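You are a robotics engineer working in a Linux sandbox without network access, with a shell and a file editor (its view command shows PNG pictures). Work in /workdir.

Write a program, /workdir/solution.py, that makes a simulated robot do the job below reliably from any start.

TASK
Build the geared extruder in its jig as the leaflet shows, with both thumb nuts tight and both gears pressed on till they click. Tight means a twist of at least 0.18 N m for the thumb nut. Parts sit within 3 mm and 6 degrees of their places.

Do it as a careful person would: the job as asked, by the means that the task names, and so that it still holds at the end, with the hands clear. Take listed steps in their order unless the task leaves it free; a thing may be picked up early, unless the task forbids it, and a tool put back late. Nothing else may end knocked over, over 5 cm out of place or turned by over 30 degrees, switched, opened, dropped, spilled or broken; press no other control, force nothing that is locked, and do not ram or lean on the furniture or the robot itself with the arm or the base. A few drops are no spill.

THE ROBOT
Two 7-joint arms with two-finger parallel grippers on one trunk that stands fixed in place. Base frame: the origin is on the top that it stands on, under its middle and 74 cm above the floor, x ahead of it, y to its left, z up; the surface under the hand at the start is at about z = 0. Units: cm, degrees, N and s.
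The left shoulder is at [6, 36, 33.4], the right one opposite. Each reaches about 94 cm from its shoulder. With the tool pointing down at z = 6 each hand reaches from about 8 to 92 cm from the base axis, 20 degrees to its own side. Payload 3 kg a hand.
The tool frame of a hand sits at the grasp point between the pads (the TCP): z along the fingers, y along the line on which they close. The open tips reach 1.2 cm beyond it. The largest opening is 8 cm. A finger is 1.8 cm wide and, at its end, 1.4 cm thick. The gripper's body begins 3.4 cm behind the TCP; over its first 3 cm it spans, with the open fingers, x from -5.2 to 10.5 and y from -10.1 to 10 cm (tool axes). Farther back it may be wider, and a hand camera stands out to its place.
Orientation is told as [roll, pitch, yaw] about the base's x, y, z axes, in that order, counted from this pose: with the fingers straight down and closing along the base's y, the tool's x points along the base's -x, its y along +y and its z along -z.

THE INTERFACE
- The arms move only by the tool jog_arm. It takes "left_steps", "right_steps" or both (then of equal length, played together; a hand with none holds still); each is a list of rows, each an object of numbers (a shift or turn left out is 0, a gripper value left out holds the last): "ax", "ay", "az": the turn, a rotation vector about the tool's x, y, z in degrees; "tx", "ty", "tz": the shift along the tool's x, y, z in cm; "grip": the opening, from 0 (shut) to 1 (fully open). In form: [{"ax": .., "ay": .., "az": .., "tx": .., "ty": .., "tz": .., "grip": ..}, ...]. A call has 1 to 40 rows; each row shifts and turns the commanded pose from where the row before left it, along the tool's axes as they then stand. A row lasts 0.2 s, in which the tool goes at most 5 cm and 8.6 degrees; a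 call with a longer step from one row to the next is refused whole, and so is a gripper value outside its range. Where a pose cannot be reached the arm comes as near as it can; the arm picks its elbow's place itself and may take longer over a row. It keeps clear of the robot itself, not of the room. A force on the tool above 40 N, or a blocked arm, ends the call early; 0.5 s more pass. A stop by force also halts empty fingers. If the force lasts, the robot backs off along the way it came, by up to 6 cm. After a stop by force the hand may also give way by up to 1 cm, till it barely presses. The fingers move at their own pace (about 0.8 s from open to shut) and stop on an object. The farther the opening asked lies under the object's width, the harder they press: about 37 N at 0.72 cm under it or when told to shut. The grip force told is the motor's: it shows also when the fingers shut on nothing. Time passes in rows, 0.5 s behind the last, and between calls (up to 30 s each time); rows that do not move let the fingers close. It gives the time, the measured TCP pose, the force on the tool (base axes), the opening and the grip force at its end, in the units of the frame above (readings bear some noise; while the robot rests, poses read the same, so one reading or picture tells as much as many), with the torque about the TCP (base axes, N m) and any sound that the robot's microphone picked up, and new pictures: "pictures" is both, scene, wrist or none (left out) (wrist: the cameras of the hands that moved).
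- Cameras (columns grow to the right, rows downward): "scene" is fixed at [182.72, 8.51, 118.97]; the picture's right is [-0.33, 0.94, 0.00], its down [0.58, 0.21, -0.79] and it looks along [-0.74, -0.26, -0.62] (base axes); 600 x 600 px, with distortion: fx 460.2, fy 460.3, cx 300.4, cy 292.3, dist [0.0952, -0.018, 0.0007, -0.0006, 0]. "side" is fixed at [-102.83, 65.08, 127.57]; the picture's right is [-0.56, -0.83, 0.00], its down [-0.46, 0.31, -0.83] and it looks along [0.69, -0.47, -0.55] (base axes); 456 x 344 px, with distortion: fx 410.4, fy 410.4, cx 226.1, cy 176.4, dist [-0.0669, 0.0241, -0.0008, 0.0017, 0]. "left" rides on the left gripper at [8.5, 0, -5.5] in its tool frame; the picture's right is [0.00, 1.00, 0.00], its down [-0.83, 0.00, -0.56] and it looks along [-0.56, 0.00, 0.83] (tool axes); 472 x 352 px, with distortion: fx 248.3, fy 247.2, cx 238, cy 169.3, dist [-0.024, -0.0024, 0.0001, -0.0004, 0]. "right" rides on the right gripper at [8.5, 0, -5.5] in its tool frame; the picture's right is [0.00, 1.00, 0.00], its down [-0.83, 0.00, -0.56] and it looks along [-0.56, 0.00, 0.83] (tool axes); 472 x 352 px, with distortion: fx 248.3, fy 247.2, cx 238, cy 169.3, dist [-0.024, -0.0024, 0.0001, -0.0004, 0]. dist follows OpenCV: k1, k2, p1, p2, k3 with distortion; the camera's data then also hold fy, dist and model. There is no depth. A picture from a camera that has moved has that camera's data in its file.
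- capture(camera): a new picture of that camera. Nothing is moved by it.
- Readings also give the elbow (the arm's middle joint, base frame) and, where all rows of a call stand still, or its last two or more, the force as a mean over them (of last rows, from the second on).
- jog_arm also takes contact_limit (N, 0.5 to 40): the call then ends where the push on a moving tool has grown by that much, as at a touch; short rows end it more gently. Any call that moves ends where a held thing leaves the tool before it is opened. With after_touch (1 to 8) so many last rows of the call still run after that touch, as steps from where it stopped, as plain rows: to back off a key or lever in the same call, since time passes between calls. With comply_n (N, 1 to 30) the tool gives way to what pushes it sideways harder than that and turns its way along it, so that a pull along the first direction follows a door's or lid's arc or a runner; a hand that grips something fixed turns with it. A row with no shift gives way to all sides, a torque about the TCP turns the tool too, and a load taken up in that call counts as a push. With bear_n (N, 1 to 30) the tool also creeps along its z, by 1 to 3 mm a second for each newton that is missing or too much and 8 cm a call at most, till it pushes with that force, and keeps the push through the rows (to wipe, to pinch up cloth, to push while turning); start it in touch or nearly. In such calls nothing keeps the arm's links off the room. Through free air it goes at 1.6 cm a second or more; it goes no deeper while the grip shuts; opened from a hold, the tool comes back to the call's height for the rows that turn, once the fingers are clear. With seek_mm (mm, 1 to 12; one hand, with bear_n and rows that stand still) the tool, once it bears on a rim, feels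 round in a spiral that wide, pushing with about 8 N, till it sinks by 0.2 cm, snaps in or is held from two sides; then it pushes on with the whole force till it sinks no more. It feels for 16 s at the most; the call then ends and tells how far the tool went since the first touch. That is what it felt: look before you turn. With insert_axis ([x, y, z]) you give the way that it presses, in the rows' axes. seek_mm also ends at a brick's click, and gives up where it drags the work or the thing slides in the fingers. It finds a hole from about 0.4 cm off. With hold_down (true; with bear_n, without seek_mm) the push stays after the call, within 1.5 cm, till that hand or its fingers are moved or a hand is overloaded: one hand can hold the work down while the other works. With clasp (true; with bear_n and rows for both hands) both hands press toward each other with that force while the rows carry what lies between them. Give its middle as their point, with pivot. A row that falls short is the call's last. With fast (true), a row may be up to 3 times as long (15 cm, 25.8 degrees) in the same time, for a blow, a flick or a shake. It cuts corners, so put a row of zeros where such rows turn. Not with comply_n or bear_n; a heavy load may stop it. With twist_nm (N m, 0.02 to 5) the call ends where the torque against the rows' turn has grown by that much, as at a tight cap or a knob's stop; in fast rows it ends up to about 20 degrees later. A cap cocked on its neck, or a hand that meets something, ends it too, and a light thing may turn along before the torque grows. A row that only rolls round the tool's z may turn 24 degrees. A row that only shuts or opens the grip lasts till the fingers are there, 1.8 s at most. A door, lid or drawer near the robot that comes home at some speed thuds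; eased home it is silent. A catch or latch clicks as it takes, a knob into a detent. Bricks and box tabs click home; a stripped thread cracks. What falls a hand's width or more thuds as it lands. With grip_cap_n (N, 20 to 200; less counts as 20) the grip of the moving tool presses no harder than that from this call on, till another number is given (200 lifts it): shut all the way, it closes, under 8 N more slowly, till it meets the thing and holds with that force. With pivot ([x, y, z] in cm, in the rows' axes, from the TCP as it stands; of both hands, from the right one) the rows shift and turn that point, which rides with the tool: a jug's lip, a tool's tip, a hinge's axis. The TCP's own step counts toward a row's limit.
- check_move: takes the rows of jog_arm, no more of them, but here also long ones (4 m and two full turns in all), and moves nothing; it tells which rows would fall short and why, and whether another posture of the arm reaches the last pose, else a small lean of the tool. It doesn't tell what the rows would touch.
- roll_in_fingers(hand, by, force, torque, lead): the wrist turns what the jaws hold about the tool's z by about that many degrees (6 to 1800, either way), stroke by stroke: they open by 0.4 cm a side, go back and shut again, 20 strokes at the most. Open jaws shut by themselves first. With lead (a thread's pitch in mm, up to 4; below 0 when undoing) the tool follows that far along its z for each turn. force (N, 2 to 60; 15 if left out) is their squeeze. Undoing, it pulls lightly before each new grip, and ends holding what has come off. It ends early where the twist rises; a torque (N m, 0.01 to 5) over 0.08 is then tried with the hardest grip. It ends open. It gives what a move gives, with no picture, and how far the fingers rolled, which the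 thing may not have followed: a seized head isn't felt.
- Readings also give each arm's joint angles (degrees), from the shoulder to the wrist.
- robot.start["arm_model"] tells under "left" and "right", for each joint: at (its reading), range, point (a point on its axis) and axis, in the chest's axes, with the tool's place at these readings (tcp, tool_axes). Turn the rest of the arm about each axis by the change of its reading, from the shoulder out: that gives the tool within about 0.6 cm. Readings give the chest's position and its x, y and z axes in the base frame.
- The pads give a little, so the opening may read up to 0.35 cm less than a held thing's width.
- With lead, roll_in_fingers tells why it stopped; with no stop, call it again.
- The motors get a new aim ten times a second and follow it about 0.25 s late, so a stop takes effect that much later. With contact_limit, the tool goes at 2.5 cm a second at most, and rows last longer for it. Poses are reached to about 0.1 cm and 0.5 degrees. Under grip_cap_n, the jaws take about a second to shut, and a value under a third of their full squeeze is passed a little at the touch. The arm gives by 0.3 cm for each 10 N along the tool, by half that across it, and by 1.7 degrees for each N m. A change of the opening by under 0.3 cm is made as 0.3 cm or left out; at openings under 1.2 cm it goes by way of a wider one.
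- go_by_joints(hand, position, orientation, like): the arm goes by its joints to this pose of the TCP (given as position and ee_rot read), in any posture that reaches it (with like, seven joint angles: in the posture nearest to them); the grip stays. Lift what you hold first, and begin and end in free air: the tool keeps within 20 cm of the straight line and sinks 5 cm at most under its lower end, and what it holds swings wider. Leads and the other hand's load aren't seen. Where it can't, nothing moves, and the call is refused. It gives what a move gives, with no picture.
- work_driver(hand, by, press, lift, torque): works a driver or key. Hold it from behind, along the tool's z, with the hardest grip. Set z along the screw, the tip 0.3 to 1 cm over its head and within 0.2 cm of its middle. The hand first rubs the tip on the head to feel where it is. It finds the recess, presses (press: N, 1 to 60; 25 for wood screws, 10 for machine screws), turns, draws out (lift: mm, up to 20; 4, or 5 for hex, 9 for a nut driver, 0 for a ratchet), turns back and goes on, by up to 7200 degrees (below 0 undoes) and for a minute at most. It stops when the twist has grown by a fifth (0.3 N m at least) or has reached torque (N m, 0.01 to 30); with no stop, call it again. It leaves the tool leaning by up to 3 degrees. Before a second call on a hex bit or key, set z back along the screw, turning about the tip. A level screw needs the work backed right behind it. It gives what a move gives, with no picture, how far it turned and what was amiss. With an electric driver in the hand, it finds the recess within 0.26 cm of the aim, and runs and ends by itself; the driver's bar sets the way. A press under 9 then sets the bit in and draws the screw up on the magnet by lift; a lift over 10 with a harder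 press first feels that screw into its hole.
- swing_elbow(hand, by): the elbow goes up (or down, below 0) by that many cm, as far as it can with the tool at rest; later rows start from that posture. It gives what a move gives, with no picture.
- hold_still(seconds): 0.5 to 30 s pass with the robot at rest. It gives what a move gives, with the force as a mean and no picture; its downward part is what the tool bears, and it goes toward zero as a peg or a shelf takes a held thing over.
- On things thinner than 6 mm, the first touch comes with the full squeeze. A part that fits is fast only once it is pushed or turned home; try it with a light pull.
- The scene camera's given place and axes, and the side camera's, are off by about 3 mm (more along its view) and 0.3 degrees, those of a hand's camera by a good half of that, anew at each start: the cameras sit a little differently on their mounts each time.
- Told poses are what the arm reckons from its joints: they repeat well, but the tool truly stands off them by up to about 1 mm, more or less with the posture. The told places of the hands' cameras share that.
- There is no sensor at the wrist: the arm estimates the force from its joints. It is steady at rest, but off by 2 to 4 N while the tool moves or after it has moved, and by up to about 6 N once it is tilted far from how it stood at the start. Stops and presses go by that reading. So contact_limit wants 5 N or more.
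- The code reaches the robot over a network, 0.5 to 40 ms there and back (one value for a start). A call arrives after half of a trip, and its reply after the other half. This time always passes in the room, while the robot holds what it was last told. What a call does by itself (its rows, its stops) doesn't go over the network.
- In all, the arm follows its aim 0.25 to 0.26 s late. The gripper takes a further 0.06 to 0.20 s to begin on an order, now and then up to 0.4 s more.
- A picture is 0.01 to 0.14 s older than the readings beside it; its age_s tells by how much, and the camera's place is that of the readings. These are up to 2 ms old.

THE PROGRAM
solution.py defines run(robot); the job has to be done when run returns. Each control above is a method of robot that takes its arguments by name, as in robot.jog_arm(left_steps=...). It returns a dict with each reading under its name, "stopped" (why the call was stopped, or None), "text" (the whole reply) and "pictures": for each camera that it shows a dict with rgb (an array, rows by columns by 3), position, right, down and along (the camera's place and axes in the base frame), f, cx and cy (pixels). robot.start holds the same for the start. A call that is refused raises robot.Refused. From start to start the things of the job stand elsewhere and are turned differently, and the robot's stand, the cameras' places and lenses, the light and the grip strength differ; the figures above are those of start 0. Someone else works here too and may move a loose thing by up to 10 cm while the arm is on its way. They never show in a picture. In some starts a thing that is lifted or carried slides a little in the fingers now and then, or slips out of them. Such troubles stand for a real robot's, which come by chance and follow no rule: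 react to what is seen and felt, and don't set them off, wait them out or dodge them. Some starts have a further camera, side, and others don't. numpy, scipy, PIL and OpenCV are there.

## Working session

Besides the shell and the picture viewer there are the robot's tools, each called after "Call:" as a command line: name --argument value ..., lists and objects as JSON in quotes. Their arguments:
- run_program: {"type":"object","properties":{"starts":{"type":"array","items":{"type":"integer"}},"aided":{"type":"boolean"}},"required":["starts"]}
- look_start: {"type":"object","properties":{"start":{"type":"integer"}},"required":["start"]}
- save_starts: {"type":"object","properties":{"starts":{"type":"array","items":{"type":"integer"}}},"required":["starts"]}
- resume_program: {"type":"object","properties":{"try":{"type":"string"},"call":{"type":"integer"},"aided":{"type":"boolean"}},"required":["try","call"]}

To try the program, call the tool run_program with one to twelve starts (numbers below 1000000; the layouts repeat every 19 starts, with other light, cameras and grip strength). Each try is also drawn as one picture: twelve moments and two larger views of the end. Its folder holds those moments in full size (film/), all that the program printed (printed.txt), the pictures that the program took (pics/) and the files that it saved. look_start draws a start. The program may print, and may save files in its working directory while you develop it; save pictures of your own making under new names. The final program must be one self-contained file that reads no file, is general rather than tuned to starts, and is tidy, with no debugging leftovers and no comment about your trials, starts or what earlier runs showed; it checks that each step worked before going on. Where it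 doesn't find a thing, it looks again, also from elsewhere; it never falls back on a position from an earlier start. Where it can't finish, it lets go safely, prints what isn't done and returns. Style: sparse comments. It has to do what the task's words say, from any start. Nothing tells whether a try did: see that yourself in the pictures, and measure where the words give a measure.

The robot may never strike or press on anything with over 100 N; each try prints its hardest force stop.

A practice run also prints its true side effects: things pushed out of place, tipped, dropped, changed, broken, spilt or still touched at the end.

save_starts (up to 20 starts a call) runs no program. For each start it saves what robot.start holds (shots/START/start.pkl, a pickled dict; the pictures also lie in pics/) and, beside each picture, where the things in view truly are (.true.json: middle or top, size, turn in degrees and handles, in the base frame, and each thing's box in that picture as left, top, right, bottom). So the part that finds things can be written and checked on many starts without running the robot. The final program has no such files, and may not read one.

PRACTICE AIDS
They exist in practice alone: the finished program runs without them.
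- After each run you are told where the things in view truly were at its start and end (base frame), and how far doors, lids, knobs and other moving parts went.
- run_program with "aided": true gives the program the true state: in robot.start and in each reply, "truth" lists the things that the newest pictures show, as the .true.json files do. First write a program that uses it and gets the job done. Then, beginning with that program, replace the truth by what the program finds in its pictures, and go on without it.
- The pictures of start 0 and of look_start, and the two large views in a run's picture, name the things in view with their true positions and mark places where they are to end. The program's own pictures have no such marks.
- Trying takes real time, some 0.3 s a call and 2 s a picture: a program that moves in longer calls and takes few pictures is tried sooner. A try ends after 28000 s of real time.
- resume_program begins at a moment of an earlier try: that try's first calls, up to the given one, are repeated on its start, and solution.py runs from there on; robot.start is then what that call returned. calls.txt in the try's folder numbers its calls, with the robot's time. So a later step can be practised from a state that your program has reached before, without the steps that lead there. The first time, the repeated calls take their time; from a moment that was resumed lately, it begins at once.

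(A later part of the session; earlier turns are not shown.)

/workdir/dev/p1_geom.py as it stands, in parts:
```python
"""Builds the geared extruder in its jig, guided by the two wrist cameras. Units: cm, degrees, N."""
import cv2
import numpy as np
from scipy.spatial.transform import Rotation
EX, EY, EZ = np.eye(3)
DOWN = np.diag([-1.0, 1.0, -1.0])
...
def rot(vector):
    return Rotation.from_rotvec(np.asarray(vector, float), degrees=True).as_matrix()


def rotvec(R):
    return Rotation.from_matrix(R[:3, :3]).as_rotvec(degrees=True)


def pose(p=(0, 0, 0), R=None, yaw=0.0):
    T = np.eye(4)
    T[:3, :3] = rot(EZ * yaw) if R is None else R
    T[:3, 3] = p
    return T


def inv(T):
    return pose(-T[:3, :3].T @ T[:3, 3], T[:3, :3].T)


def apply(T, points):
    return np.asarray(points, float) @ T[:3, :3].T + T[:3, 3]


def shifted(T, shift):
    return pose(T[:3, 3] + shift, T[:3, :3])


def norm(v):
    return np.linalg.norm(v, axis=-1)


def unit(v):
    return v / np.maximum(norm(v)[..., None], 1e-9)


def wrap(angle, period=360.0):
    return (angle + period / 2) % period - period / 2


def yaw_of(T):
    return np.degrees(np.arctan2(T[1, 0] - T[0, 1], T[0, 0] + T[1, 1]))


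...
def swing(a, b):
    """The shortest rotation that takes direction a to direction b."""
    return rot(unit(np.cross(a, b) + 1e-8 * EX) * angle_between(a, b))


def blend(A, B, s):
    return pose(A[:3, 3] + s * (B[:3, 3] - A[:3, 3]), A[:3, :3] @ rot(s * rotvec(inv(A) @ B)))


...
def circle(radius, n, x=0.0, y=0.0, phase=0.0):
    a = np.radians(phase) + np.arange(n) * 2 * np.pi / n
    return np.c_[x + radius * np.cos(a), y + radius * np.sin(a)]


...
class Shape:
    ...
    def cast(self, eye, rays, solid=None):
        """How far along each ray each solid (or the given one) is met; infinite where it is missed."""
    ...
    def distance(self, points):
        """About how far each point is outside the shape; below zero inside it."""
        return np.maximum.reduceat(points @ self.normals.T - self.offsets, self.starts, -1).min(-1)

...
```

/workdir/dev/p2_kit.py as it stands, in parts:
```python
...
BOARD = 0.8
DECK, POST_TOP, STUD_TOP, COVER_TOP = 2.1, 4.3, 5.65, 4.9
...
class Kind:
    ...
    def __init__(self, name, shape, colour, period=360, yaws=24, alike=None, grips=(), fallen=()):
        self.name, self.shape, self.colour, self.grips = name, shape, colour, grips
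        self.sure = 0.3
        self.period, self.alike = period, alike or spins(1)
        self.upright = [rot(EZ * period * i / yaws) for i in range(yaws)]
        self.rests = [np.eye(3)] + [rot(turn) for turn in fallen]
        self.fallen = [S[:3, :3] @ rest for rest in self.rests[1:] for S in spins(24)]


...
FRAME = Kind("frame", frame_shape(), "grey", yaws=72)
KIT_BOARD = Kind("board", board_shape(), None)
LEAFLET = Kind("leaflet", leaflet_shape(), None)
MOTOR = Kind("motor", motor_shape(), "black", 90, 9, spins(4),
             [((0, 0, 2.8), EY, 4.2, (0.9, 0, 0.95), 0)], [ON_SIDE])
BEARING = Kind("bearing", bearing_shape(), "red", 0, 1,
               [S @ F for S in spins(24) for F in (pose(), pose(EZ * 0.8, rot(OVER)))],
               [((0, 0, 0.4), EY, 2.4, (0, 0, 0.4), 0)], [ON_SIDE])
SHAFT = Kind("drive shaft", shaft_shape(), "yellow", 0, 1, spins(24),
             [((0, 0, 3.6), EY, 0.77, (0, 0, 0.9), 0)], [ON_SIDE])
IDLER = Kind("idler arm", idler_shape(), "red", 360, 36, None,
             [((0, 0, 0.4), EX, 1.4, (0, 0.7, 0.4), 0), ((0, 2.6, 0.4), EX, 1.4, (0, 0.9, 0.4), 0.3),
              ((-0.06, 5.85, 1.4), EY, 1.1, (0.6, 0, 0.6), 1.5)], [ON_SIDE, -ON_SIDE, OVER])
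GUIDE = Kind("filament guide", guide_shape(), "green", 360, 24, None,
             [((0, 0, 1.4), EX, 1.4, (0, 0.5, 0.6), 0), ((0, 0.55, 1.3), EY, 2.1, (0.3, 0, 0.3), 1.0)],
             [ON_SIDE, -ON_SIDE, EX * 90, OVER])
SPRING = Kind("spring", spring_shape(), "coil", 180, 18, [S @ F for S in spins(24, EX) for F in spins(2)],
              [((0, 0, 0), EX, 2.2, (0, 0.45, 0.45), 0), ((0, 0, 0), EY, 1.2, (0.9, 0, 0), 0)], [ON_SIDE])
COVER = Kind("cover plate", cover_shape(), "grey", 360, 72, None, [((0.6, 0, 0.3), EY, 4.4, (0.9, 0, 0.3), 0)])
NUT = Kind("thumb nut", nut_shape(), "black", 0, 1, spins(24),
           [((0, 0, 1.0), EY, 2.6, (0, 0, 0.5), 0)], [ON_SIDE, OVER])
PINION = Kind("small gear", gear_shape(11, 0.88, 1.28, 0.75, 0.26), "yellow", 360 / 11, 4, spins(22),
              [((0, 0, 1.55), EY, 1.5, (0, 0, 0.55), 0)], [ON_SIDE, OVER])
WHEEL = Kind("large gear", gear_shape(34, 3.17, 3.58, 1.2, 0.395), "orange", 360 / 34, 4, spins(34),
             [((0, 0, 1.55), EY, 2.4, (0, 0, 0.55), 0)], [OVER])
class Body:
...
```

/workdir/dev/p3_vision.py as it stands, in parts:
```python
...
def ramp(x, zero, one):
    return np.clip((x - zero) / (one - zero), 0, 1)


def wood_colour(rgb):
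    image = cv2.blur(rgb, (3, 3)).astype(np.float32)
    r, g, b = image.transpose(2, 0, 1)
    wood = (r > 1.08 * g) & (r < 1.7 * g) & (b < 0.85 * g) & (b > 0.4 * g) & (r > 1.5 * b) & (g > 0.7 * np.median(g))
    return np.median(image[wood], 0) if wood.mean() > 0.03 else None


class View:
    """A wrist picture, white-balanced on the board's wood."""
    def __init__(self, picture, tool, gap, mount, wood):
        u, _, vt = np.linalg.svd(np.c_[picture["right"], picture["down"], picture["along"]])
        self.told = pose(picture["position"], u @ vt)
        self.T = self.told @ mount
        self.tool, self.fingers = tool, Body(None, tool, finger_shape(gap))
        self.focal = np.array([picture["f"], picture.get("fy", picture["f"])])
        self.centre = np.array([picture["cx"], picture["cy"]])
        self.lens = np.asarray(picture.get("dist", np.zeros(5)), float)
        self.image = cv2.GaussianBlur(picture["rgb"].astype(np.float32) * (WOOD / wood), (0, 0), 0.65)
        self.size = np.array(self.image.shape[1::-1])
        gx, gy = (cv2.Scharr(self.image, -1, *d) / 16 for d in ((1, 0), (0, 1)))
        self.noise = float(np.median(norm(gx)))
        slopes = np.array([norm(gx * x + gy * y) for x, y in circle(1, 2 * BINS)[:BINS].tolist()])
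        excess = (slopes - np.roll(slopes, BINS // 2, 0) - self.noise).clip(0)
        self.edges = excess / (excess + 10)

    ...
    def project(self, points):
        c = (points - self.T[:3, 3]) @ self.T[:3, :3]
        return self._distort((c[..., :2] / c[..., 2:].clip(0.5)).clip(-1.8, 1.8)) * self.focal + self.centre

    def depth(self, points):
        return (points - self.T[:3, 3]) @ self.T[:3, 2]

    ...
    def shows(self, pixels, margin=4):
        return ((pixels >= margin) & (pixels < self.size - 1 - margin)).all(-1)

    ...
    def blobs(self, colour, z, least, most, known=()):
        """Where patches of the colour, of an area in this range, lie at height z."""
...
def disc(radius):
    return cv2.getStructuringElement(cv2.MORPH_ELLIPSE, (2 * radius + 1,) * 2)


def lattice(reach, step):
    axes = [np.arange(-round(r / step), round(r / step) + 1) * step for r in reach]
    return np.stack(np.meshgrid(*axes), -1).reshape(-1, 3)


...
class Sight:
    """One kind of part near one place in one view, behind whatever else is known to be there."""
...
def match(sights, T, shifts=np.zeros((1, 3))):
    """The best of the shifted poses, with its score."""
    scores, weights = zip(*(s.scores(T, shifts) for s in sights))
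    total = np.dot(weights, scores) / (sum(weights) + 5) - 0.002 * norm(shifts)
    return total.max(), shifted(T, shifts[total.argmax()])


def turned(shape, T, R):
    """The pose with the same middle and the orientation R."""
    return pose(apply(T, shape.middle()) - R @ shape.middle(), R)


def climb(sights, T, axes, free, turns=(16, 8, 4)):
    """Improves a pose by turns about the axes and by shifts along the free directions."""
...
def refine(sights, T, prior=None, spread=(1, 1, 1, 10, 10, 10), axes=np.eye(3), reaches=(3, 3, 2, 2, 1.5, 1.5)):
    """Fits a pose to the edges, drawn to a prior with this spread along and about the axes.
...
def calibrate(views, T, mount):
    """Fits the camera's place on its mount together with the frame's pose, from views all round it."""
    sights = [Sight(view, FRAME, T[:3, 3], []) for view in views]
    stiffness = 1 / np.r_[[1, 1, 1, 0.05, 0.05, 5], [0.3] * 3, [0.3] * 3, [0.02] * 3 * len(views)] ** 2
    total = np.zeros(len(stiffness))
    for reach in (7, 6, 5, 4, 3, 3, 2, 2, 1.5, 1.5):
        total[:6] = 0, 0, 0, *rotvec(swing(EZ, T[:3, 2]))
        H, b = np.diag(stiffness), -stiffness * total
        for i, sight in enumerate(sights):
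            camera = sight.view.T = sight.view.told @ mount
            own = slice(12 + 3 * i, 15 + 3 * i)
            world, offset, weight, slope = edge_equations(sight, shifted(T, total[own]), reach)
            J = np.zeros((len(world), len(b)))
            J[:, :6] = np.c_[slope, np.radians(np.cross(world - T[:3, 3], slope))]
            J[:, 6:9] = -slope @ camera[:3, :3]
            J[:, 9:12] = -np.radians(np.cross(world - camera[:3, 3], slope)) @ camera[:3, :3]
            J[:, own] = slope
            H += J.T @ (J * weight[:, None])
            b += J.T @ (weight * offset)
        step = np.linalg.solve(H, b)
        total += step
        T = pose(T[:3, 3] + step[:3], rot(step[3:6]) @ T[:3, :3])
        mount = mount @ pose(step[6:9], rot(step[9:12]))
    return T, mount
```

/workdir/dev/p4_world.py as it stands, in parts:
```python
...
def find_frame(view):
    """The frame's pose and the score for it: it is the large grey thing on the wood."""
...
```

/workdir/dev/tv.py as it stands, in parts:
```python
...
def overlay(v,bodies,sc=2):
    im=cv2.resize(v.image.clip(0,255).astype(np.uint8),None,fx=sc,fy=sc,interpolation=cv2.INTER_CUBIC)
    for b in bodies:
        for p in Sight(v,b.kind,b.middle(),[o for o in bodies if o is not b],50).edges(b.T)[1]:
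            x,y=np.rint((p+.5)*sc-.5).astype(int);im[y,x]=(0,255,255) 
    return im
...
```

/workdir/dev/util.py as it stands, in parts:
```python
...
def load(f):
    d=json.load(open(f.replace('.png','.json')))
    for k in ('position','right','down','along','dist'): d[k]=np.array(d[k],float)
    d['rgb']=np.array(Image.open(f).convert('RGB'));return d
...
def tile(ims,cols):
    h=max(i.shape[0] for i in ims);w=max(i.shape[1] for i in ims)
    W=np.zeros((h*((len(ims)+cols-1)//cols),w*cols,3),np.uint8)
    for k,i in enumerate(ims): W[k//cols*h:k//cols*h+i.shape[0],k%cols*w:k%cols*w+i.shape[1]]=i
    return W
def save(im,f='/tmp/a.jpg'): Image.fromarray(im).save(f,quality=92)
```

```bash
cd /workdir; python3 - <<'E'
import re
p='dev/p3_vision.py';s=open(p).read()
s=s.replace("""np.r_[[1, 1, 1, 0.05, 0.05, 5], [0.3] * 3""","""np.r_[[1, 1, 0.01, 0.05, 0.05, 5], [0.3] * 3""")
s=s.replace("total[:6] = 0, 0, 0, *rotvec","total[:6] = 0, 0, T[2, 3] - BOARD, *rotvec")
open(p,'w').write(s)
E
cat > /tmp/tc.py <<'E'
exec(open('/workdir/dev/tv.py').read().split("if __name__")[0])
for s in (3,4,5,7,8,9,11,13,15,16):
    L=pickle.load(open(f'runs/005_start{s}/log.pkl','rb'))
    wood=wood_colour(L[0][1]['rgb']);V=[View(p,pose(P,R),8,np.eye(4),wood) for _,p,P,R,_ in L]
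    sc,T=find_frame(V[0]);T2,m=calibrate(V[5:]+V[2:4],T,np.eye(4))
    for v in V: v.T=v.told@m
    print(s,T2[:3,3].round(2),round(yaw_of(T2),2),m[:3,3].round(2),rotvec(m).round(2),[round(match([Sight(v,FRAME,T2[:3,3],[])],T2)[0],2) for v in V[5:]+V[2:4]])
    if s==4: save(tile([overlay(v,[Body(FRAME,T2)]) for v in V[5:]],2),'/tmp/a.jpg')
E
python3 /tmp/tc.py
```

```text
3 [47.8   5.93  0.8 ] -0.07 [ 0.06  0.02 -0.04] [ 0.19  0.15 -0.34] [np.float64(0.66), np.float64(0.66), np.float64(0.41), np.float64(0.27), np.float64(0.6), np.float64(0.59)]
4 [47.43  6.09  0.79] 0.02 [-0.02  0.07 -0.15] [-0.21  0.07  0.13] [np.float64(0.67), np.float64(0.68), np.float64(0.36), np.float64(0.4), np.float64(0.63), np.float64(0.64)]
5 [47.6   6.06  0.8 ] -0.04 [ 0.03 -0.08  0.32] [-0.16  0.13 -0.08] [np.float64(0.68), np.float64(0.65), np.float64(0.67), np.float64(0.65), np.float64(0.61), np.float64(0.57)]
7 [47.76  6.13  0.8 ] 0.02 [ 0.16 -0.13  0.2 ] [-0.18  0.06  0.03] [np.float64(0.66), np.float64(0.68), np.float64(0.65), np.float64(0.66), np.float64(0.62), np.float64(0.59)]
8 [47.5   5.94  0.8 ] 0.06 [ 0.01  0.07 -0.31] [-0.2   0.2  -0.15] [np.float64(0.64), np.float64(0.63), np.float64(0.34), np.float64(0.17), np.float64(0.58), np.float64(0.58)]
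9 [47.8   6.07  0.8 ] -0.03 [ 0.12 -0.03 -0.  ] [-0.14  0.13  0.02] [np.float64(0.59), np.float64(0.61), np.float64(0.57), np.float64(0.61), np.float64(0.52), np.float64(0.51)]
11 [47.79  5.9   0.8 ] 0.1 [ 0.06 -0.03 -0.36] [-0.22  0.14 -0.1 ] [np.float64(0.57), np.float64(0.61), np.float64(0.58), np.float64(0.57), np.float64(0.54), np.float64(0.52)]
13 [42.8   5.99  0.8 ] -0.01 [ 0.1  -0.11  0.13] [-0.12  0.05  0.14] [np.float64(0.7), np.float64(0.66), np.float64(0.65), np.float64(0.65), np.float64(0.64), np.float64(0.6)]
15 [47.62  6.03  0.8 ] -0.05 [-0.04 -0.09 -0.18] [-0.09  0.08 -0.11] [np.float64(0.68), np.float64(0.69), np.float64(0.67), np.float64(0.66), np.float64(0.59), np.float64(0.61)]
16 [47.66  6.04  0.8 ] -0.09 [-0.01 -0.12 -0.34] [-0.18  0.13 -0.05] [np.float64(0.65), np.float64(0.65), np.float64(0.61), np.float64(0.63), np.float64(0.58), np.float64(0.56)]
```

```bash
cd /workdir; python3 - <<'E'
p='dev/p3_vision.py';s=open(p).read()
s=s.replace("""    total = np.zeros(len(stiffness))
    for reach in (7, 6, 5, 4, 3, 3, 2, 2, 1.5, 1.5):""","""    offsets = [match([sight], T, lattice((1.5, 1.5, 0), 0.06))[1][:3, 3] - T[:3, 3] for sight in sights]
    total = np.r_[np.zeros(12), np.ravel(offsets)]
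    for reach in (4, 4, 3, 3, 2, 2, 1.5, 1.5):""")
s=s.replace("""np.array([picture["cx"], picture["cy"]])""","""np.array([picture["cx"], picture["cy"]]) - 0.5""")
open(p,'w').write(s)
E
sed -i 's/\[round(match(\(.*\))\[0\],2) for/[round(float(match(\1)[0]),2) for/' /tmp/tc.py; python3 /tmp/tc.py
```

```text
3 [47.81  6.06  0.8 ] -0.07 [ 0.19 -0.07 -0.02] [ 0.12  0.06 -0.34] [0.67, 0.68, 0.64, 0.66, 0.59, 0.59]
4 [47.58  6.06  0.8 ] 0.0 [-0.06  0.12 -0.11] [-0.27 -0.02  0.16] [0.7, 0.7, 0.68, 0.67, 0.64, 0.65]
5 [47.6   6.06  0.8 ] -0.02 [ 0.02 -0.1   0.32] [-0.09  0.03 -0.1 ] [0.69, 0.65, 0.66, 0.65, 0.61, 0.58]
7 [47.76  6.14  0.8 ] 0.04 [ 0.16 -0.14  0.2 ] [-0.11 -0.03  0.02] [0.66, 0.68, 0.65, 0.67, 0.63, 0.59]
8 [47.58  6.07  0.8 ] 0.06 [ 0.11  0.11 -0.27] [-0.17  0.16 -0.12] [0.64, 0.62, 0.63, 0.64, 0.58, 0.59]
9 [47.8   6.07  0.8 ] -0.01 [ 0.11 -0.05 -0.  ] [-0.07  0.04  0.  ] [0.59, 0.61, 0.58, 0.61, 0.53, 0.51]
11 [47.8  5.9  0.8] 0.12 [ 0.05 -0.04 -0.36] [-0.14  0.05 -0.12] [0.57, 0.61, 0.59, 0.57, 0.54, 0.52]
13 [42.8   5.99  0.8 ] 0.01 [ 0.09 -0.12  0.14] [-0.05 -0.03  0.13] [0.69, 0.66, 0.65, 0.65, 0.65, 0.58]
15 [47.62  6.04  0.8 ] -0.03 [-0.04 -0.1  -0.18] [-0.01 -0.01 -0.13] [0.68, 0.69, 0.67, 0.66, 0.59, 0.61]
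16 [47.66  6.04  0.8 ] -0.07 [-0.02 -0.13 -0.33] [-0.11  0.05 -0.07] [0.65, 0.65, 0.62, 0.63, 0.58, 0.57]
```

```bash
cd /workdir; python3 - <<'E'
import json,glob,collections
d=collections.defaultdict(set)
for f in glob.glob('shots/*/pics/*.true.json'):
    j=json.load(open(f));s=int(f.split('/')[1])
    for t in (j['things'] if isinstance(j,dict) else j):
        d[t['name']].add((s,)+tuple(round(x) for x in t.get('centre',t.get('top',[0,0,0]))[:2]))
for k,v in d.items():
    if not any(w in k for w in 'gear nut bearing shaft guide idler cover motor frame board leaflet'.split()): print(k,sorted(v))
j=json.load(open('shots/0/pics/000_scene.true.json'))
print([k for k in j] if isinstance(j,dict) else '')
for t in j['things']: print(t['name'],t.get('size'),t.get('centre'))
E
```

```text
blue network lead [(3, 93, 13), (18, 93, 13)]
white network lead [(11, 93, 6)]
['time_s', 'things']
extruder motor [4.2, 4.2, 6.4] [72.5, 13.0, 4.0]
sealed bearing [2.4, 2.4, 0.8] [75.7, -3.0, 2.0]
drive shaft [1.2, 1.2, 4.9] [64.2, -3.0, 3.4]
idler arm [1.4, 7.1, 2.0] [73.0, -14.5, 1.8]
sealed bearing [2.4, 2.4, 0.8] [70.2, -3.0, 2.0]
idler spring [2.2, 1.2, 1.2] [77.8, 6.7, 1.4]
filament guide [1.4, 2.1, 2.0] [38.6, -1.7, 1.8]
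cover plate [15.6, 4.4, 0.6] [47.7, -9.0, 2.1]
thumb nut [2.6, 2.6, 1.5] [14.9, 1.4, 1.6]
thumb nut [2.6, 2.6, 1.5] [22.8, -0.8, 1.6]
small gear [2.5, 2.5, 2.1] [15.5, -12.4, 1.9]
large gear [7.1, 7.2, 2.1] [29.5, -10.7, 1.9]
extruder leaflet [42.0, 19.3, 26.5] [47.5, -30.2, 13.3]
extruder frame [15.6, 6.0, 5.6] [47.7, 6.0, 3.6]
extruder kit board [68.0, 34.0, 2.0] [47.7, -1.5, 1.0]
```

```bash
cd /workdir; python3 - <<'E'
p='dev/p1_geom.py';s=open(p).read()
s=s.replace("import cv2\n","from collections import namedtuple\nfrom functools import lru_cache\nfrom itertools import product\n\nimport cv2\n",1)
s=s.replace("""def apply(T, points):
    return np.asarray(points, float) @ T[:3, :3].T + T[:3, 3]
""","""def apply(T, points):
    return np.asarray(points, float) @ T[:3, :3].T + T[:3, 3]


def apply_each(poses, points):
    return points @ poses[:, :3, :3].transpose(0, 2, 1) + poses[:, None, :3, 3]
""")
s=s.replace("""def blend(A, B, s):""","""def best_of(scored):
    return max(scored, key=lambda item: item[0], default=(0.0, None))


def blend(A, B, s):""")
open(p,'w').write(s)
p='dev/p2_kit.py';s=open(p).read()
s=s.replace("""        self.sure = 0.3
""","""        self.sure = 0.3 if any(shape.tinted) else 0.2
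""")
open(p,'w').write(s)
E
cat > dev/p4_world.py <<'E'
# ---------------------------------------------------------------- what is where

WANTED = (COVER, WHEEL, IDLER, GUIDE, BEARING, BEARING, SHAFT, PINION, SPRING, NUT, NUT, MOTOR)
HOLDERS = {BEARING: [(22.5, -9, 0.8), (28, -9, 0.8)], SHAFT: [(16.5, -9, 0.18)], COVER: [(0, -15, 1.0)]}
PATCHES = {WHEEL: (8, 70), IDLER: (2.5, 20), GUIDE: (0.5, 6), BEARING: (0.5, 4), SHAFT: (0.3, 2.5), PINION: (1.5, 9),
           SPRING: (0.6, 5), COVER: (15, 120), MOTOR: (0.5, 35), NUT: (1.5, 14)}


def find_frame(view):
    """The frame's pose and the score for it: it is the large grey thing on the wood."""
    found = []
    for place in view.blobs("grey", BOARD + DECK, 50, 220):
        sights = [Sight(view, FRAME, place, [])]
        shifts = lattice((3.5, 3.5, 0), 0.25)
        tries = [match(sights, pose([*place[:2], BOARD], R), shifts) for R in FRAME.upright]
        found += [climb(sights, T, [EZ], [EX, EY], (2, 1)) for _, T in sorted(tries, key=lambda t: -t[0])[:4]]
    return best_of(found)


class Relief:
    """The height of whatever stands on the table, as it is and widened by each of the margins."""
    CELL, CORNER, SIZE = 0.1, np.array([-10, -50]), np.array([1150, 900])
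    MARGINS = (0, 1, 2, 4, 10)

    def __init__(self, bodies):
        heights = np.zeros(self.SIZE, np.float32)
        for radius, top in ((4.5, 6), (2.5, 99)):  # the robot's camera pole
            cv2.circle(heights, self.cell(np.zeros(2))[::-1].tolist(), int(radius / self.CELL), top, -1)
        for body in bodies:
            for solid in body.shape.solids:
                corners = apply(body.T, solid[2])
                (x0, y0), (x1, y1) = self.cell(corners.min(0)), self.cell(corners.max(0)) + 1
                eye = np.r_[corners.mean(0)[:2], 1e4]
                x, y = np.mgrid[x0:x1, y0:y1] * self.CELL
                rays = np.stack([x + self.CORNER[0], y + self.CORNER[1], 0 * x], -1) - eye
                hit = body.shape.cast(apply(inv(body.T), eye), rays @ body.T[:3, :3], solid)[..., 0]
                heights[x0:x1, y0:y1] = np.maximum(heights[x0:x1, y0:y1], eye[2] * (1 - hit))
        self.maps = [heights]
        for more in np.diff(self.MARGINS):
            self.maps.append(cv2.dilate(self.maps[-1], disc(more)))

    def cell(self, points):
        return np.rint((points[..., :2] - self.CORNER) / self.CELL).astype(int).clip(0, self.SIZE - 1)

    def lifts(self, points):
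        """For each margin, how far each set of points has to be raised to be clear."""
        x, y = np.moveaxis(self.cell(points), -1, 0)
        return np.array([(heights[x, y] - points[..., 2]).max(-1) for heights in self.maps])


class World:
    def __init__(self, kit):
        self.frame, self.board = Body(FRAME, kit), Body(KIT_BOARD, kit)
        self.leaflet = Body(LEAFLET, kit @ pose((0, -27, -0.4)))
        self.parts = []

    def bodies(self, *but):
        return [b for b in [self.frame, self.board, self.leaflet] + self.parts if b not in but]

    def relief(self, *but):
        return Relief(self.bodies(*but))

    def loose(self, kind=None):
        return [p for p in self.parts if p.seat is None and kind in (None, p.kind)]

    def move_kit(self, T):
        self.frame.T = T
        for part in self.parts:
            if part.seat is not None:
                part.T = T @ part.seat

    def beyond_board(self, place):
        x, y, _ = apply(inv(self.board.T), place)
        return max(abs(x) - 34, abs(y + 7.5) - 17)

    def resting(self, kind, place, R, ground=None):
        """The part with its middle over this place, lying on the board or the table."""
        T = pose(place - R @ kind.shape.middle(), R)
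        ground = BOARD * (self.beyond_board(place) < 0) if ground is None else ground
        return shifted(T, EZ * (ground - apply(T, kind.shape.corners)[:, 2].min()))

    def sights(self, views, kind, place, *but):
        opaque = [b for b in self.bodies(*but) if b.kind is not COVER]
        return [Sight(v, kind, place, opaque) for v in views if v.shows(v.project(place)) and v.depth(place) > 3]

    def fit_furniture(self, views):
        sights = [Sight(v, KIT_BOARD, self.board.middle(), [self.frame]) for v in views]
        self.board.T = refine(sights, self.board.T, spread=(0.3, 0.3, 0.02, 0.01, 0.01, 1), reaches=(4, 3, 2, 2))
        sights = [Sight(v, LEAFLET, self.leaflet.middle(), []) for v in views]
        for reach, step in ((8, 0.4), (2, 0.2)):
            shifts = lattice((reach, reach / 2, 0), step) @ self.board.T[:3, :3].T
            yaws = np.arange(-4, 4.1) * reach / 8
            self.leaflet.T = best_of(match(sights, self.leaflet.T @ pose(yaw=a), shifts) for a in yaws)[1]
        self.leaflet.T = refine(sights, self.leaflet.T, spread=(3, 3, 0.02, 0.02, 0.02, 3), reaches=(9, 7, 5, 4, 3, 2))

    def track(self, body, views, reach=0.3, turn=0.1):
        """Follows a small sideways shift of a body; gives the score and the pose."""
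        sights = self.sights(views, body.kind, body.middle(), body)
        if not sights:
            return 0.0, body.T
        _, T = match(sights, body.T, lattice((reach, reach, 0), 0.05))
        T = refine(sights, T, body.T, (reach / 6, reach / 6, 0.001, 0.005, 0.005, turn), reaches=(3, 2, 2, 1.5))
        return match(sights, T)[0], T

    def follow_frame(self, views):
        score, T = self.track(self.frame, views)
        if score > FRAME.sure:
            self.move_kit(T)

    def seeds(self, kind, views, but):
        known = [b for b in self.bodies(self.board, but) if b.kind is not COVER]
        places = []
        for view in views:
            for place in view.blobs(kind.colour, BOARD + 0.9, *PATCHES[kind], known):
                if self.beyond_board(place) < 22 and all(norm(place - p) > 1 for p in places):
                    places.append(place)
        return places

    def spot(self, kind, views, but=None, fallen=False):
        """The likeliest pose of a part of this kind that is not yet known, with its score."""
        others = [p.middle() for p in self.parts if p is not but and p.kind is kind]
        best = 0.0, None
        for holder in HOLDERS.get(kind, ()):
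            T = self.board.T @ pose(holder)
            place = apply(T, kind.shape.middle())
            sights = self.sights(views, kind, place, but)
            if sights and all(norm(place - p) > 2 for p in others):
                best = best_of([best, match(sights, T, lattice((0.3, 0.3, 0), 0.06))])
        if best[0] > kind.sure:
            return best
        reach = 3.0 if kind is MOTOR else 0.8 + 0.25 * kind.shape.radius()
        relief = self.relief(but)
        for place in self.seeds(kind, views, but):
            nearest = sorted(views, key=lambda v: norm(v.project(place) - v.centre))[:3]
            sights = self.sights(nearest, kind, place, but)
            shifts = lattice((reach, reach, 0.45 * (len(sights) > 1)), 0.15)
            tries = [match(sights, self.resting(kind, place, R), shifts) for R in kind.upright + kind.fallen * fallen]
            for score, T in sorted(tries, key=lambda t: -t[0])[:2]:
                if score > 0.6 * max(best[0], kind.sure):
                    score, T = climb(sights, T, [EX, EY, EZ], [EX, EY, EZ][:1 + min(len(sights), 2)], (14, 7))
                    if all(norm(apply(T, kind.shape.middle()) - p) > 2 for p in others):
                        unsupported = abs(relief.lifts(apply(T, kind.shape.wire))[0])
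                        best = best_of([best, (score * ramp(unsupported, 2.5, 0.7), T)])
        return best

    def examine(self, part, views):
        """The part's pose in close views, with the score for it; level unless it clearly leans."""
        kind, place = part.kind, part.middle()
        sights = self.sights(views, kind, place, part)
        if not sights:
            return 0.0, part.T
        shifts = lattice((0.8, 0.8, 0.3), 0.1)
        guesses = [part.T] + [turned(kind.shape, part.T, R) for R in kind.upright + kind.fallen]
        tries = sorted((match(sights, T, shifts) for T in guesses), key=lambda t: -t[0])
        fits = [refine(sights, climb(sights, T, [EX, EY, EZ], [EX, EY, EZ], (12, 5))[1]) for _, T in tries[:3]]
        score, T = best_of((match(sights, T)[0], T) for T in fits)
        lying = [(T @ S)[:3, :3] @ rest.T @ EZ for S in kind.alike for rest in kind.rests]
        flat = turned(kind.shape, T, swing(max(lying, key=lambda up: up[2]), EZ) @ T[:3, :3])
        flat = refine(sights, flat, spread=(1, 1, 1, 0.01, 0.01, 10))
        flat_score = match(sights, flat)[0]
        lean = norm(rotvec(flat @ inv(T))[:2])
        return (flat_score, flat) if lean < 4 or flat_score > score - 0.02 else (score, T)


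E
cat > dev/p5_arm.py <<'E'
# ---------------------------------------------------------------- the arms

CAMERA = np.array([8.5, 0, -5.5])
GAZE = np.array([-0.56, 0, 0.83])
ROW = ("tx", "ty", "tz", "ax", "ay", "az")
OPEN = 8.0
TOUCH = 6.0


class Mishap(Exception):
    """Something did not work, and can be tried again."""


def tool_axes(yaw, pitch=0.0):
    return rot(EZ * yaw) @ rot(EY * pitch) @ DOWN


def camera_pose(place, R):
    return pose(np.asarray(place, float) - R @ CAMERA, R)


def surface(x0, x1, y0, y1, z0, z1, step):
    """Points on the sides of a box in the tool's axes, and on its face toward the finger tips."""
    x, y, z = np.meshgrid(*(np.linspace(a, b, 2 + int((b - a) / step)) for a, b in ((x0, x1), (y0, y1), (z0, z1))))
    return np.stack([x, y, z], -1)[(x == x0) | (x == x1) | (y == y0) | (y == y1) | (z == z1)]


PALM = np.concatenate([surface(-2, 2, -10.2, 10.2, -3.6, -3.4, 0.9), surface(-3, 3, -10.3, 10.3, -9, -5, 2),
                       surface(-5.2, -2.9, -2, 2, -6, -4.3, 0.9), surface(7.2, 10.7, -2, 2, -8, -4.7, 0.9),
                       surface(-6, 7, -6, 6, -20, -10, 3)])


@lru_cache(None)
def finger_points(width, gap):
    """Points on the room that the fingers take between these openings."""
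    x, share, z = surface(-1, 1, 0, 2, -2.7, 1.2, 0.36).T
    back = ramp(z, 1.2, -2.2)
    y = width / 2 + share / 2 * ((gap - width) / 2 + 1.45 + 1.2 * back)
    half = np.c_[x * (0.87 + 0.18 * back), y, z]
    return np.r_[half, half * [1, -1, 1]]


def eased(n):
    """Shares of a way for about n rows that start and end gently."""
    rows = np.arange(int(np.ceil(n)) + 3 if n > 1 else 1 + int(3 * n))
    speed = np.minimum(np.minimum(rows + 1, rows[::-1] + 0.5), 3)
    return np.cumsum(speed) / speed.sum()


class Arm:
    def __init__(self, robot, side):
        self.robot, self.side = robot, side
        self.sign = 1 if side == "left" else -1
        self.shoulder = np.array([6, 36 * self.sign, 33.4])
        self.home = pose((35, 48 * self.sign, 38), DOWN)
        self.mount, self.calibrated, self.woods = np.eye(4), False, []
        self.load = self.held = None  # the part in the fingers, and its pose in the tool's axes
        self.read(robot.start)

    def read(self, reply):
        position, angles, self.gap = (reply[f"{self.side}_{k}"] for k in ("position", "ee_rot", "finger_gap"))
        self.T = pose(position, Rotation.from_euler("xyz", angles, degrees=True).as_matrix() @ DOWN)
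        self.force, self.torque = (np.array(reply[f"{self.side}_{k}"]) for k in ("ft_force", "wrist_torque"))
        if self.load:
            self.load.T = self.T @ self.held
        return reply

    def _wrist(self, tools):
        """The wrist's middle, and the direction from it to the hand's axis."""
        along = tools[..., :3, 2]
        out = tools[..., :3, 3] - 20.7 * along - self.shoulder
        across = unit(out - along * np.sum(out * along, -1)[..., None])
        return self.shoulder + out - 8.8 * across, across

    def twist(self, tools):
        """The last joint's angle from the middle of its range."""
        x, y = (np.sum(self._wrist(tools)[1] * tools[..., :3, i], -1) for i in (0, 1))
        return wrap(np.degrees(np.arctan2(-y, -x)) + 45 * self.sign)

    def strain(self, tools):
        """A cost that grows toward the limits of the arm, and is infinite beyond them."""
        stretch, twist = norm(self._wrist(tools)[0] - self.shoulder), np.abs(self.twist(tools))
        cost = ramp(stretch, 68, 71) + ramp(twist, 120, 150) + twist / 500
        return np.where((stretch < 71) & (stretch > 22) & (twist < 150), cost, np.inf)

    def wrist_points(self, tools):
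        wrist, across = self._wrist(tools)
        axis = np.cross(tools[:, :3, 2], across)
        grid = product(np.arange(-12, 12.1, 2), np.arange(-8, 8.1, 2))
        return np.stack([wrist + a * axis + b * across - 5.5 * EZ for a, b in grid], 1)

    def lifts(self, relief, tools, width, gap):
        """For each margin, how far the hand has to be raised from each pose to be clear."""
        bulk = np.concatenate([apply_each(tools, PALM), self.wrist_points(tools)], 1)
        return np.maximum(relief.lifts(apply_each(tools, finger_points(width, gap))), relief.lifts(bulk)[[3, 3, 3, 4, 4]])

    def line(self, start, end, stride=3.5):
        """Poses along a straight way, on which the hand turns the way that its last joint allows."""
        ends = []
        for T in (start, end):
            lean = swing(-EZ, T[:3, 2])
            x, y, _ = T[:3, 3] - self.shoulder
            about = np.degrees(np.arctan2(y, x)) + self.twist(T) - 45 * self.sign
            ends.append(np.r_[T[:3, 3], rotvec(lean), about + wrap(yaw_of(lean.T @ T[:3, :3] @ DOWN) - about)])
        way = ends[1] - ends[0]
        shares = eased(max(norm(way[:3]) / stride, (norm(way[3:6]) + abs(way[6])) / 8))
        return [pose(v[:3], rot(v[3:6]) @ tool_axes(v[6])) for v in ends[0] + shares[:, None] * way]

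    def jog(self, rows, **options):
        return self.read(self.robot.jog_arm(**{f"{self.side}_steps": rows}, **options))

    def follow(self, poses, **options):
        steps = [inv(a) @ b for a, b in zip([self.T] + poses, poses)]
        rows = [dict(zip(ROW, np.r_[step[:3, 3], rotvec(step)].tolist())) for step in steps]
        for first in range(0, len(rows), 40):
            reply = self.jog(rows[first:first + 40], **options)
            if reply["stopped"]:
                break
        return reply

    def move(self, T, stride=3.5, **options):
        return self.follow(self.line(self.T, T, stride), **options)

    def feel(self, T, stride=0.4):
        """Moves slowly; tells whether it touched something on the way."""
        return bool(self.move(T, stride, contact_limit=TOUCH)["stopped"])

    def off(self, T):
        return norm(self.T[:3, 3] - T[:3, 3]) + 0.03 * norm(rotvec(inv(self.T) @ T))

    def settle(self, T, within=0.05):
        for _ in range(4):
            if self.off(T) < within or self.feel(T):
                break

    def grip(self, gap):
        return self.jog([{"grip": float(np.clip(gap / OPEN, 0, 1))}, {}])

    def look(self):
        picture = self.jog([{}], pictures="wrist")["pictures"][self.side]
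        wood = wood_colour(picture["rgb"])
        if wood is not None:
            self.woods.append(wood)
        return View(picture, self.T, self.gap, self.mount, np.median(self.woods, 0) if self.woods else WOOD)


E
cat > dev/p6_plan.py <<'E'
# ---------------------------------------------------------------- grasps

Plan = namedtuple("Plan", "cost arm grasp width gap pick goal short")
ROLLS = (0, -12, 12)  # the jaws square up a part that they meet this much askew
RELEASE = 0.4


@lru_cache(None)
def grasps_of(kind):
    """The tool's poses in the part's axes, with the width and the cost of each."""
    found = []
    for middle, closing, width, half, cost in kind.grips:
        face = middle + lattice((1, 1, 1), 1 / 3) * half
        hand = np.r_[finger_points(width + 0.3, width + 0.3), PALM[PALM[:, 2] > -5]]
        options = []
        for side, angle in product((1, -1), range(0, 360, 15)):
            R = rot(closing * angle) @ np.c_[np.cross(EZ, closing * side), closing * side, -EZ]
            for beyond, aside in product((-0.2, 0, 0.2, 0.4, 0.6, 0.85), (0, 0.3, -0.3, 0.6, -0.6)):
                G = pose(middle + R @ [aside, 0, beyond - 1.2], R)
                x, _, z = apply(inv(G), face).T
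                covered = ramp(np.maximum(abs(x), abs(z - 0.35)), 0.95, 0.6).mean()
                if covered > 0.15 and kind.shape.distance(apply(G, hand)).min() > 0.05:
                    options.append((G, covered, cost + 0.5 * abs(aside)))
        most = max(covered for _, covered, _ in options)
        found += [(G, width, extra + 0.8 * (most / covered - 1)) for G, covered, extra in options]
    return [np.array(column) for column in zip(*found)]


def lean_of(tools):
    return np.degrees(np.arccos(np.clip(-tools[..., 2, 2], -1, 1)))


def crowding(lifts):
    return np.array([1.5, 1.5, 1.5, 0.8, 0.3]) @ ramp(lifts, -0.15, 0.25)


def plan_move(part, goals, arm, relief, short=0.0, stiff=0.01, shunned=()):
    """The best way for the arm to bring the part to one of the goals.

    It may let go short of the goal by that much; stiff is the cost of each degree that the hand leans there."""
    grasps, widths, costs = grasps_of(part.kind)
    starts = np.array([part.T @ S for S in part.kind.alike])
    rolls = np.array([pose(EZ * 0.7, rot(EX * a)) @ pose(-EZ * 0.7) for a in ROLLS])
    picks = ((starts @ grasps[:, None])[:, :, None] @ rolls).reshape(len(grasps), -1, 4, 4)
    puts = np.array(goals) @ grasps[:, None]
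    pick_costs = arm.strain(picks) + np.tile(np.abs(ROLLS) / 8, len(starts))
    pick_costs += np.where(lean_of(picks) < 62, 0.02 * lean_of(picks), np.inf)
    for T in shunned:
        pick_costs += 2 * (np.abs(picks - T)[..., :3, :3].max((-1, -2)) < 0.4)
    put_costs = arm.strain(puts) + np.where(lean_of(puts) < 62, stiff * lean_of(puts), np.inf)
    bounds = costs + pick_costs.min(1) + put_costs.min(1)
    best = Plan(np.inf, *[None] * 7)
    for i in np.argsort(bounds):
        if bounds[i] >= best.cost:
            break
        width, usable = widths[i], np.flatnonzero(np.isfinite(put_costs[i]))
        lifts = arm.lifts(relief, puts[i, usable], width, width + RELEASE)
        early = (lifts[1] + 0.05).clip(0)
        totals = put_costs[i, usable] + crowding(lifts - early) + np.where(early <= short, 3 * early, np.inf)
        j = totals.argmin()
        so_far = costs[i] + totals[j]
        for slack, extra in ((1.4, 0), (0.7, 0.5)):
            hopeful = np.flatnonzero(so_far + extra + pick_costs[i] < best.cost)
            if len(hopeful):
                gap = min(width + slack, OPEN)
                lifts = arm.lifts(relief, picks[i, hopeful], width, gap)
                sums = so_far + extra + pick_costs[i, hopeful] + np.where(lifts[1] < 0, crowding(lifts), np.inf)
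                k = sums.argmin()
                if sums[k] < best.cost:
                    best = Plan(sums[k], arm, grasps[i], width, gap, picks[i, hopeful[k]], usable[j], early[j])
    return best


E
cat > /tmp/tp.py <<'E'
import os,time;os.environ['OPENBLAS_NUM_THREADS']='1'
import pickle
for f in ('p1_geom','p2_kit','p3_vision','p4_world','p5_arm','p6_plan'): exec(compile(open(f'/workdir/dev/{f}.py').read(),f,'exec'))
class R: start=pickle.load(open('shots/0/start.pkl','rb'))
L=Arm(R,'left');Rr=Arm(R,'right');print(L.twist(L.T)-45,Rr.twist(Rr.T)+45,L._wrist(L.T), len(PALM), len(finger_points(1,2)))
W=World(pose((47.7,6,.8)))
for k,start,seat,short in ((MOTOR,(72.5,13,.8),(3.19,0,.3),0),(BEARING,(70.2,-3,1.6),(-1.31,0,2.1),.15),(SHAFT,(64.2,-3,.98),(-1.31,0,2.1),0),(IDLER,(73,-17,.8),(-3.71,-2.1,2.1),.5),
  (BEARING,(75.7,-3,1.6),(-3.36,0,2.9),.4),(GUIDE,(38.6,-2,.8),(-1.81,2.25,2.1),.3),(SPRING,(77.8,6.7,1.4),(-5.64,2,2.7),.75),(COVER,(47.7,-9,1.8),(0,0,4.3),.3),(NUT,(15,1.4,.8),(-6.52,0,4.9),0),(NUT,(22.8,-.8,.8),(6.61,0,4.9),0),(PINION,(15.5,-12.4,.8),(3.19,0,5),0),(WHEEL,(29.5,-10.7,.8),(-1.31,0,5),0)):
    b=Body(k,pose(start));t0=time.time();rel=W.relief();t1=time.time();g=grasps_of(k);t2=time.time()
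    goals=[W.frame.T@pose(seat)@S for S in k.alike]
    p=plan_move(b,goals,L,rel,short,0.05)
    print(k.name,len(g[0]),'t %.2f %.2f %.2f'%(t1-t0,t2-t1,time.time()-t2),'cost %.2f'%p.cost,end=' ')
    if p.arm:
        put=goals[p.goal]@p.grasp
        print('w',p.width,'short %.2f'%p.short,'tips',(apply(put,EZ*1.2)-W.frame.T[:3,3]-seat).round(2),'yaw %.0f lean %.0f | pick yaw %.0f lean %.0f'%(yaw_of(put[:3,:3]@DOWN),lean_of(put),yaw_of(p.pick[:3,:3]@DOWN),lean_of(p.pick)))
    b.T=goals[0];W.parts.append(b)
E
python3 /tmp/tp.py
```

```text
12.744599965057944 -7.020921706281115 (array([43.87731422, 27.496282  , 49.07498798]), array([ 0.97574517, -0.21890285,  0.00170233])) 624 626
motor 1440 t 0.09 0.31 0.02 cost 0.21 w 4.2 short 0.00 tips [-0.   0.   2.2] yaw -0 lean 0 | pick yaw -90 lean 0
bearing 1292 t 0.07 0.23 1.55 cost 4.24 w 2.4 short 0.00 tips [-0.   0.   0.6] yaw -0 lean 0 | pick yaw -75 lean 0
drive shaft 948 t 0.07 0.21 0.04 cost 0.25 w 0.77 short 0.00 tips [-0.    0.    2.75] yaw -75 lean 0 | pick yaw -75 lean 0
idler arm 2749 t 0.05 0.61 0.01 cost 3.52 w 1.1 short 0.00 tips [0.04 5.85 1.01] yaw 0 lean 15 | pick yaw 0 lean 15
bearing 1292 t 0.05 0.00 1.38 cost 3.89 w 2.4 short 0.00 tips [-0.21  0.21  0.2 ] yaw -45 lean 0 | pick yaw -105 lean 12
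filament guide 2632 t 0.06 0.40 0.25 cost 4.31 w 1.4 short 0.25 tips [-0.  -0.3  1.4] yaw -90 lean 0 | pick yaw -90 lean 0
spring 2748 t 0.05 0.20 3.64 cost 8.83 w 2.2 short 0.65 tips [-0.   -0.24  0.27] yaw -90 lean 15 | pick yaw -90 lean 15
cover plate 786 t 0.05 0.09 0.01 cost 0.57 w 4.4 short 0.00 tips [ 0.6  0.  -0.1] yaw 0 lean 0 | pick yaw 0 lean 0
thumb nut 1308 t 0.05 0.19 0.30 cost 1.12 w 2.6 short 0.00 tips [ 0.04 -0.15  0.42] yaw -75 lean 15 | pick yaw -105 lean 15
thumb nut 1308 t 0.05 0.00 0.07 cost 0.07 w 2.6 short 0.00 tips [-0.    0.    0.15] yaw -45 lean 0 | pick yaw -105 lean 0
small gear 260 t 0.05 0.49 0.28 cost 1.68 w 1.5 short 0.00 tips [-0.33  0.21  1.24] yaw -33 lean 15 | pick yaw -82 lean 15
large gear 224 t 0.05 1.14 0.04 cost 0.31 w 2.4 short 0.00 tips [-0.    0.    1.15] yaw -85 lean 0 | pick yaw -106 lean 0
```

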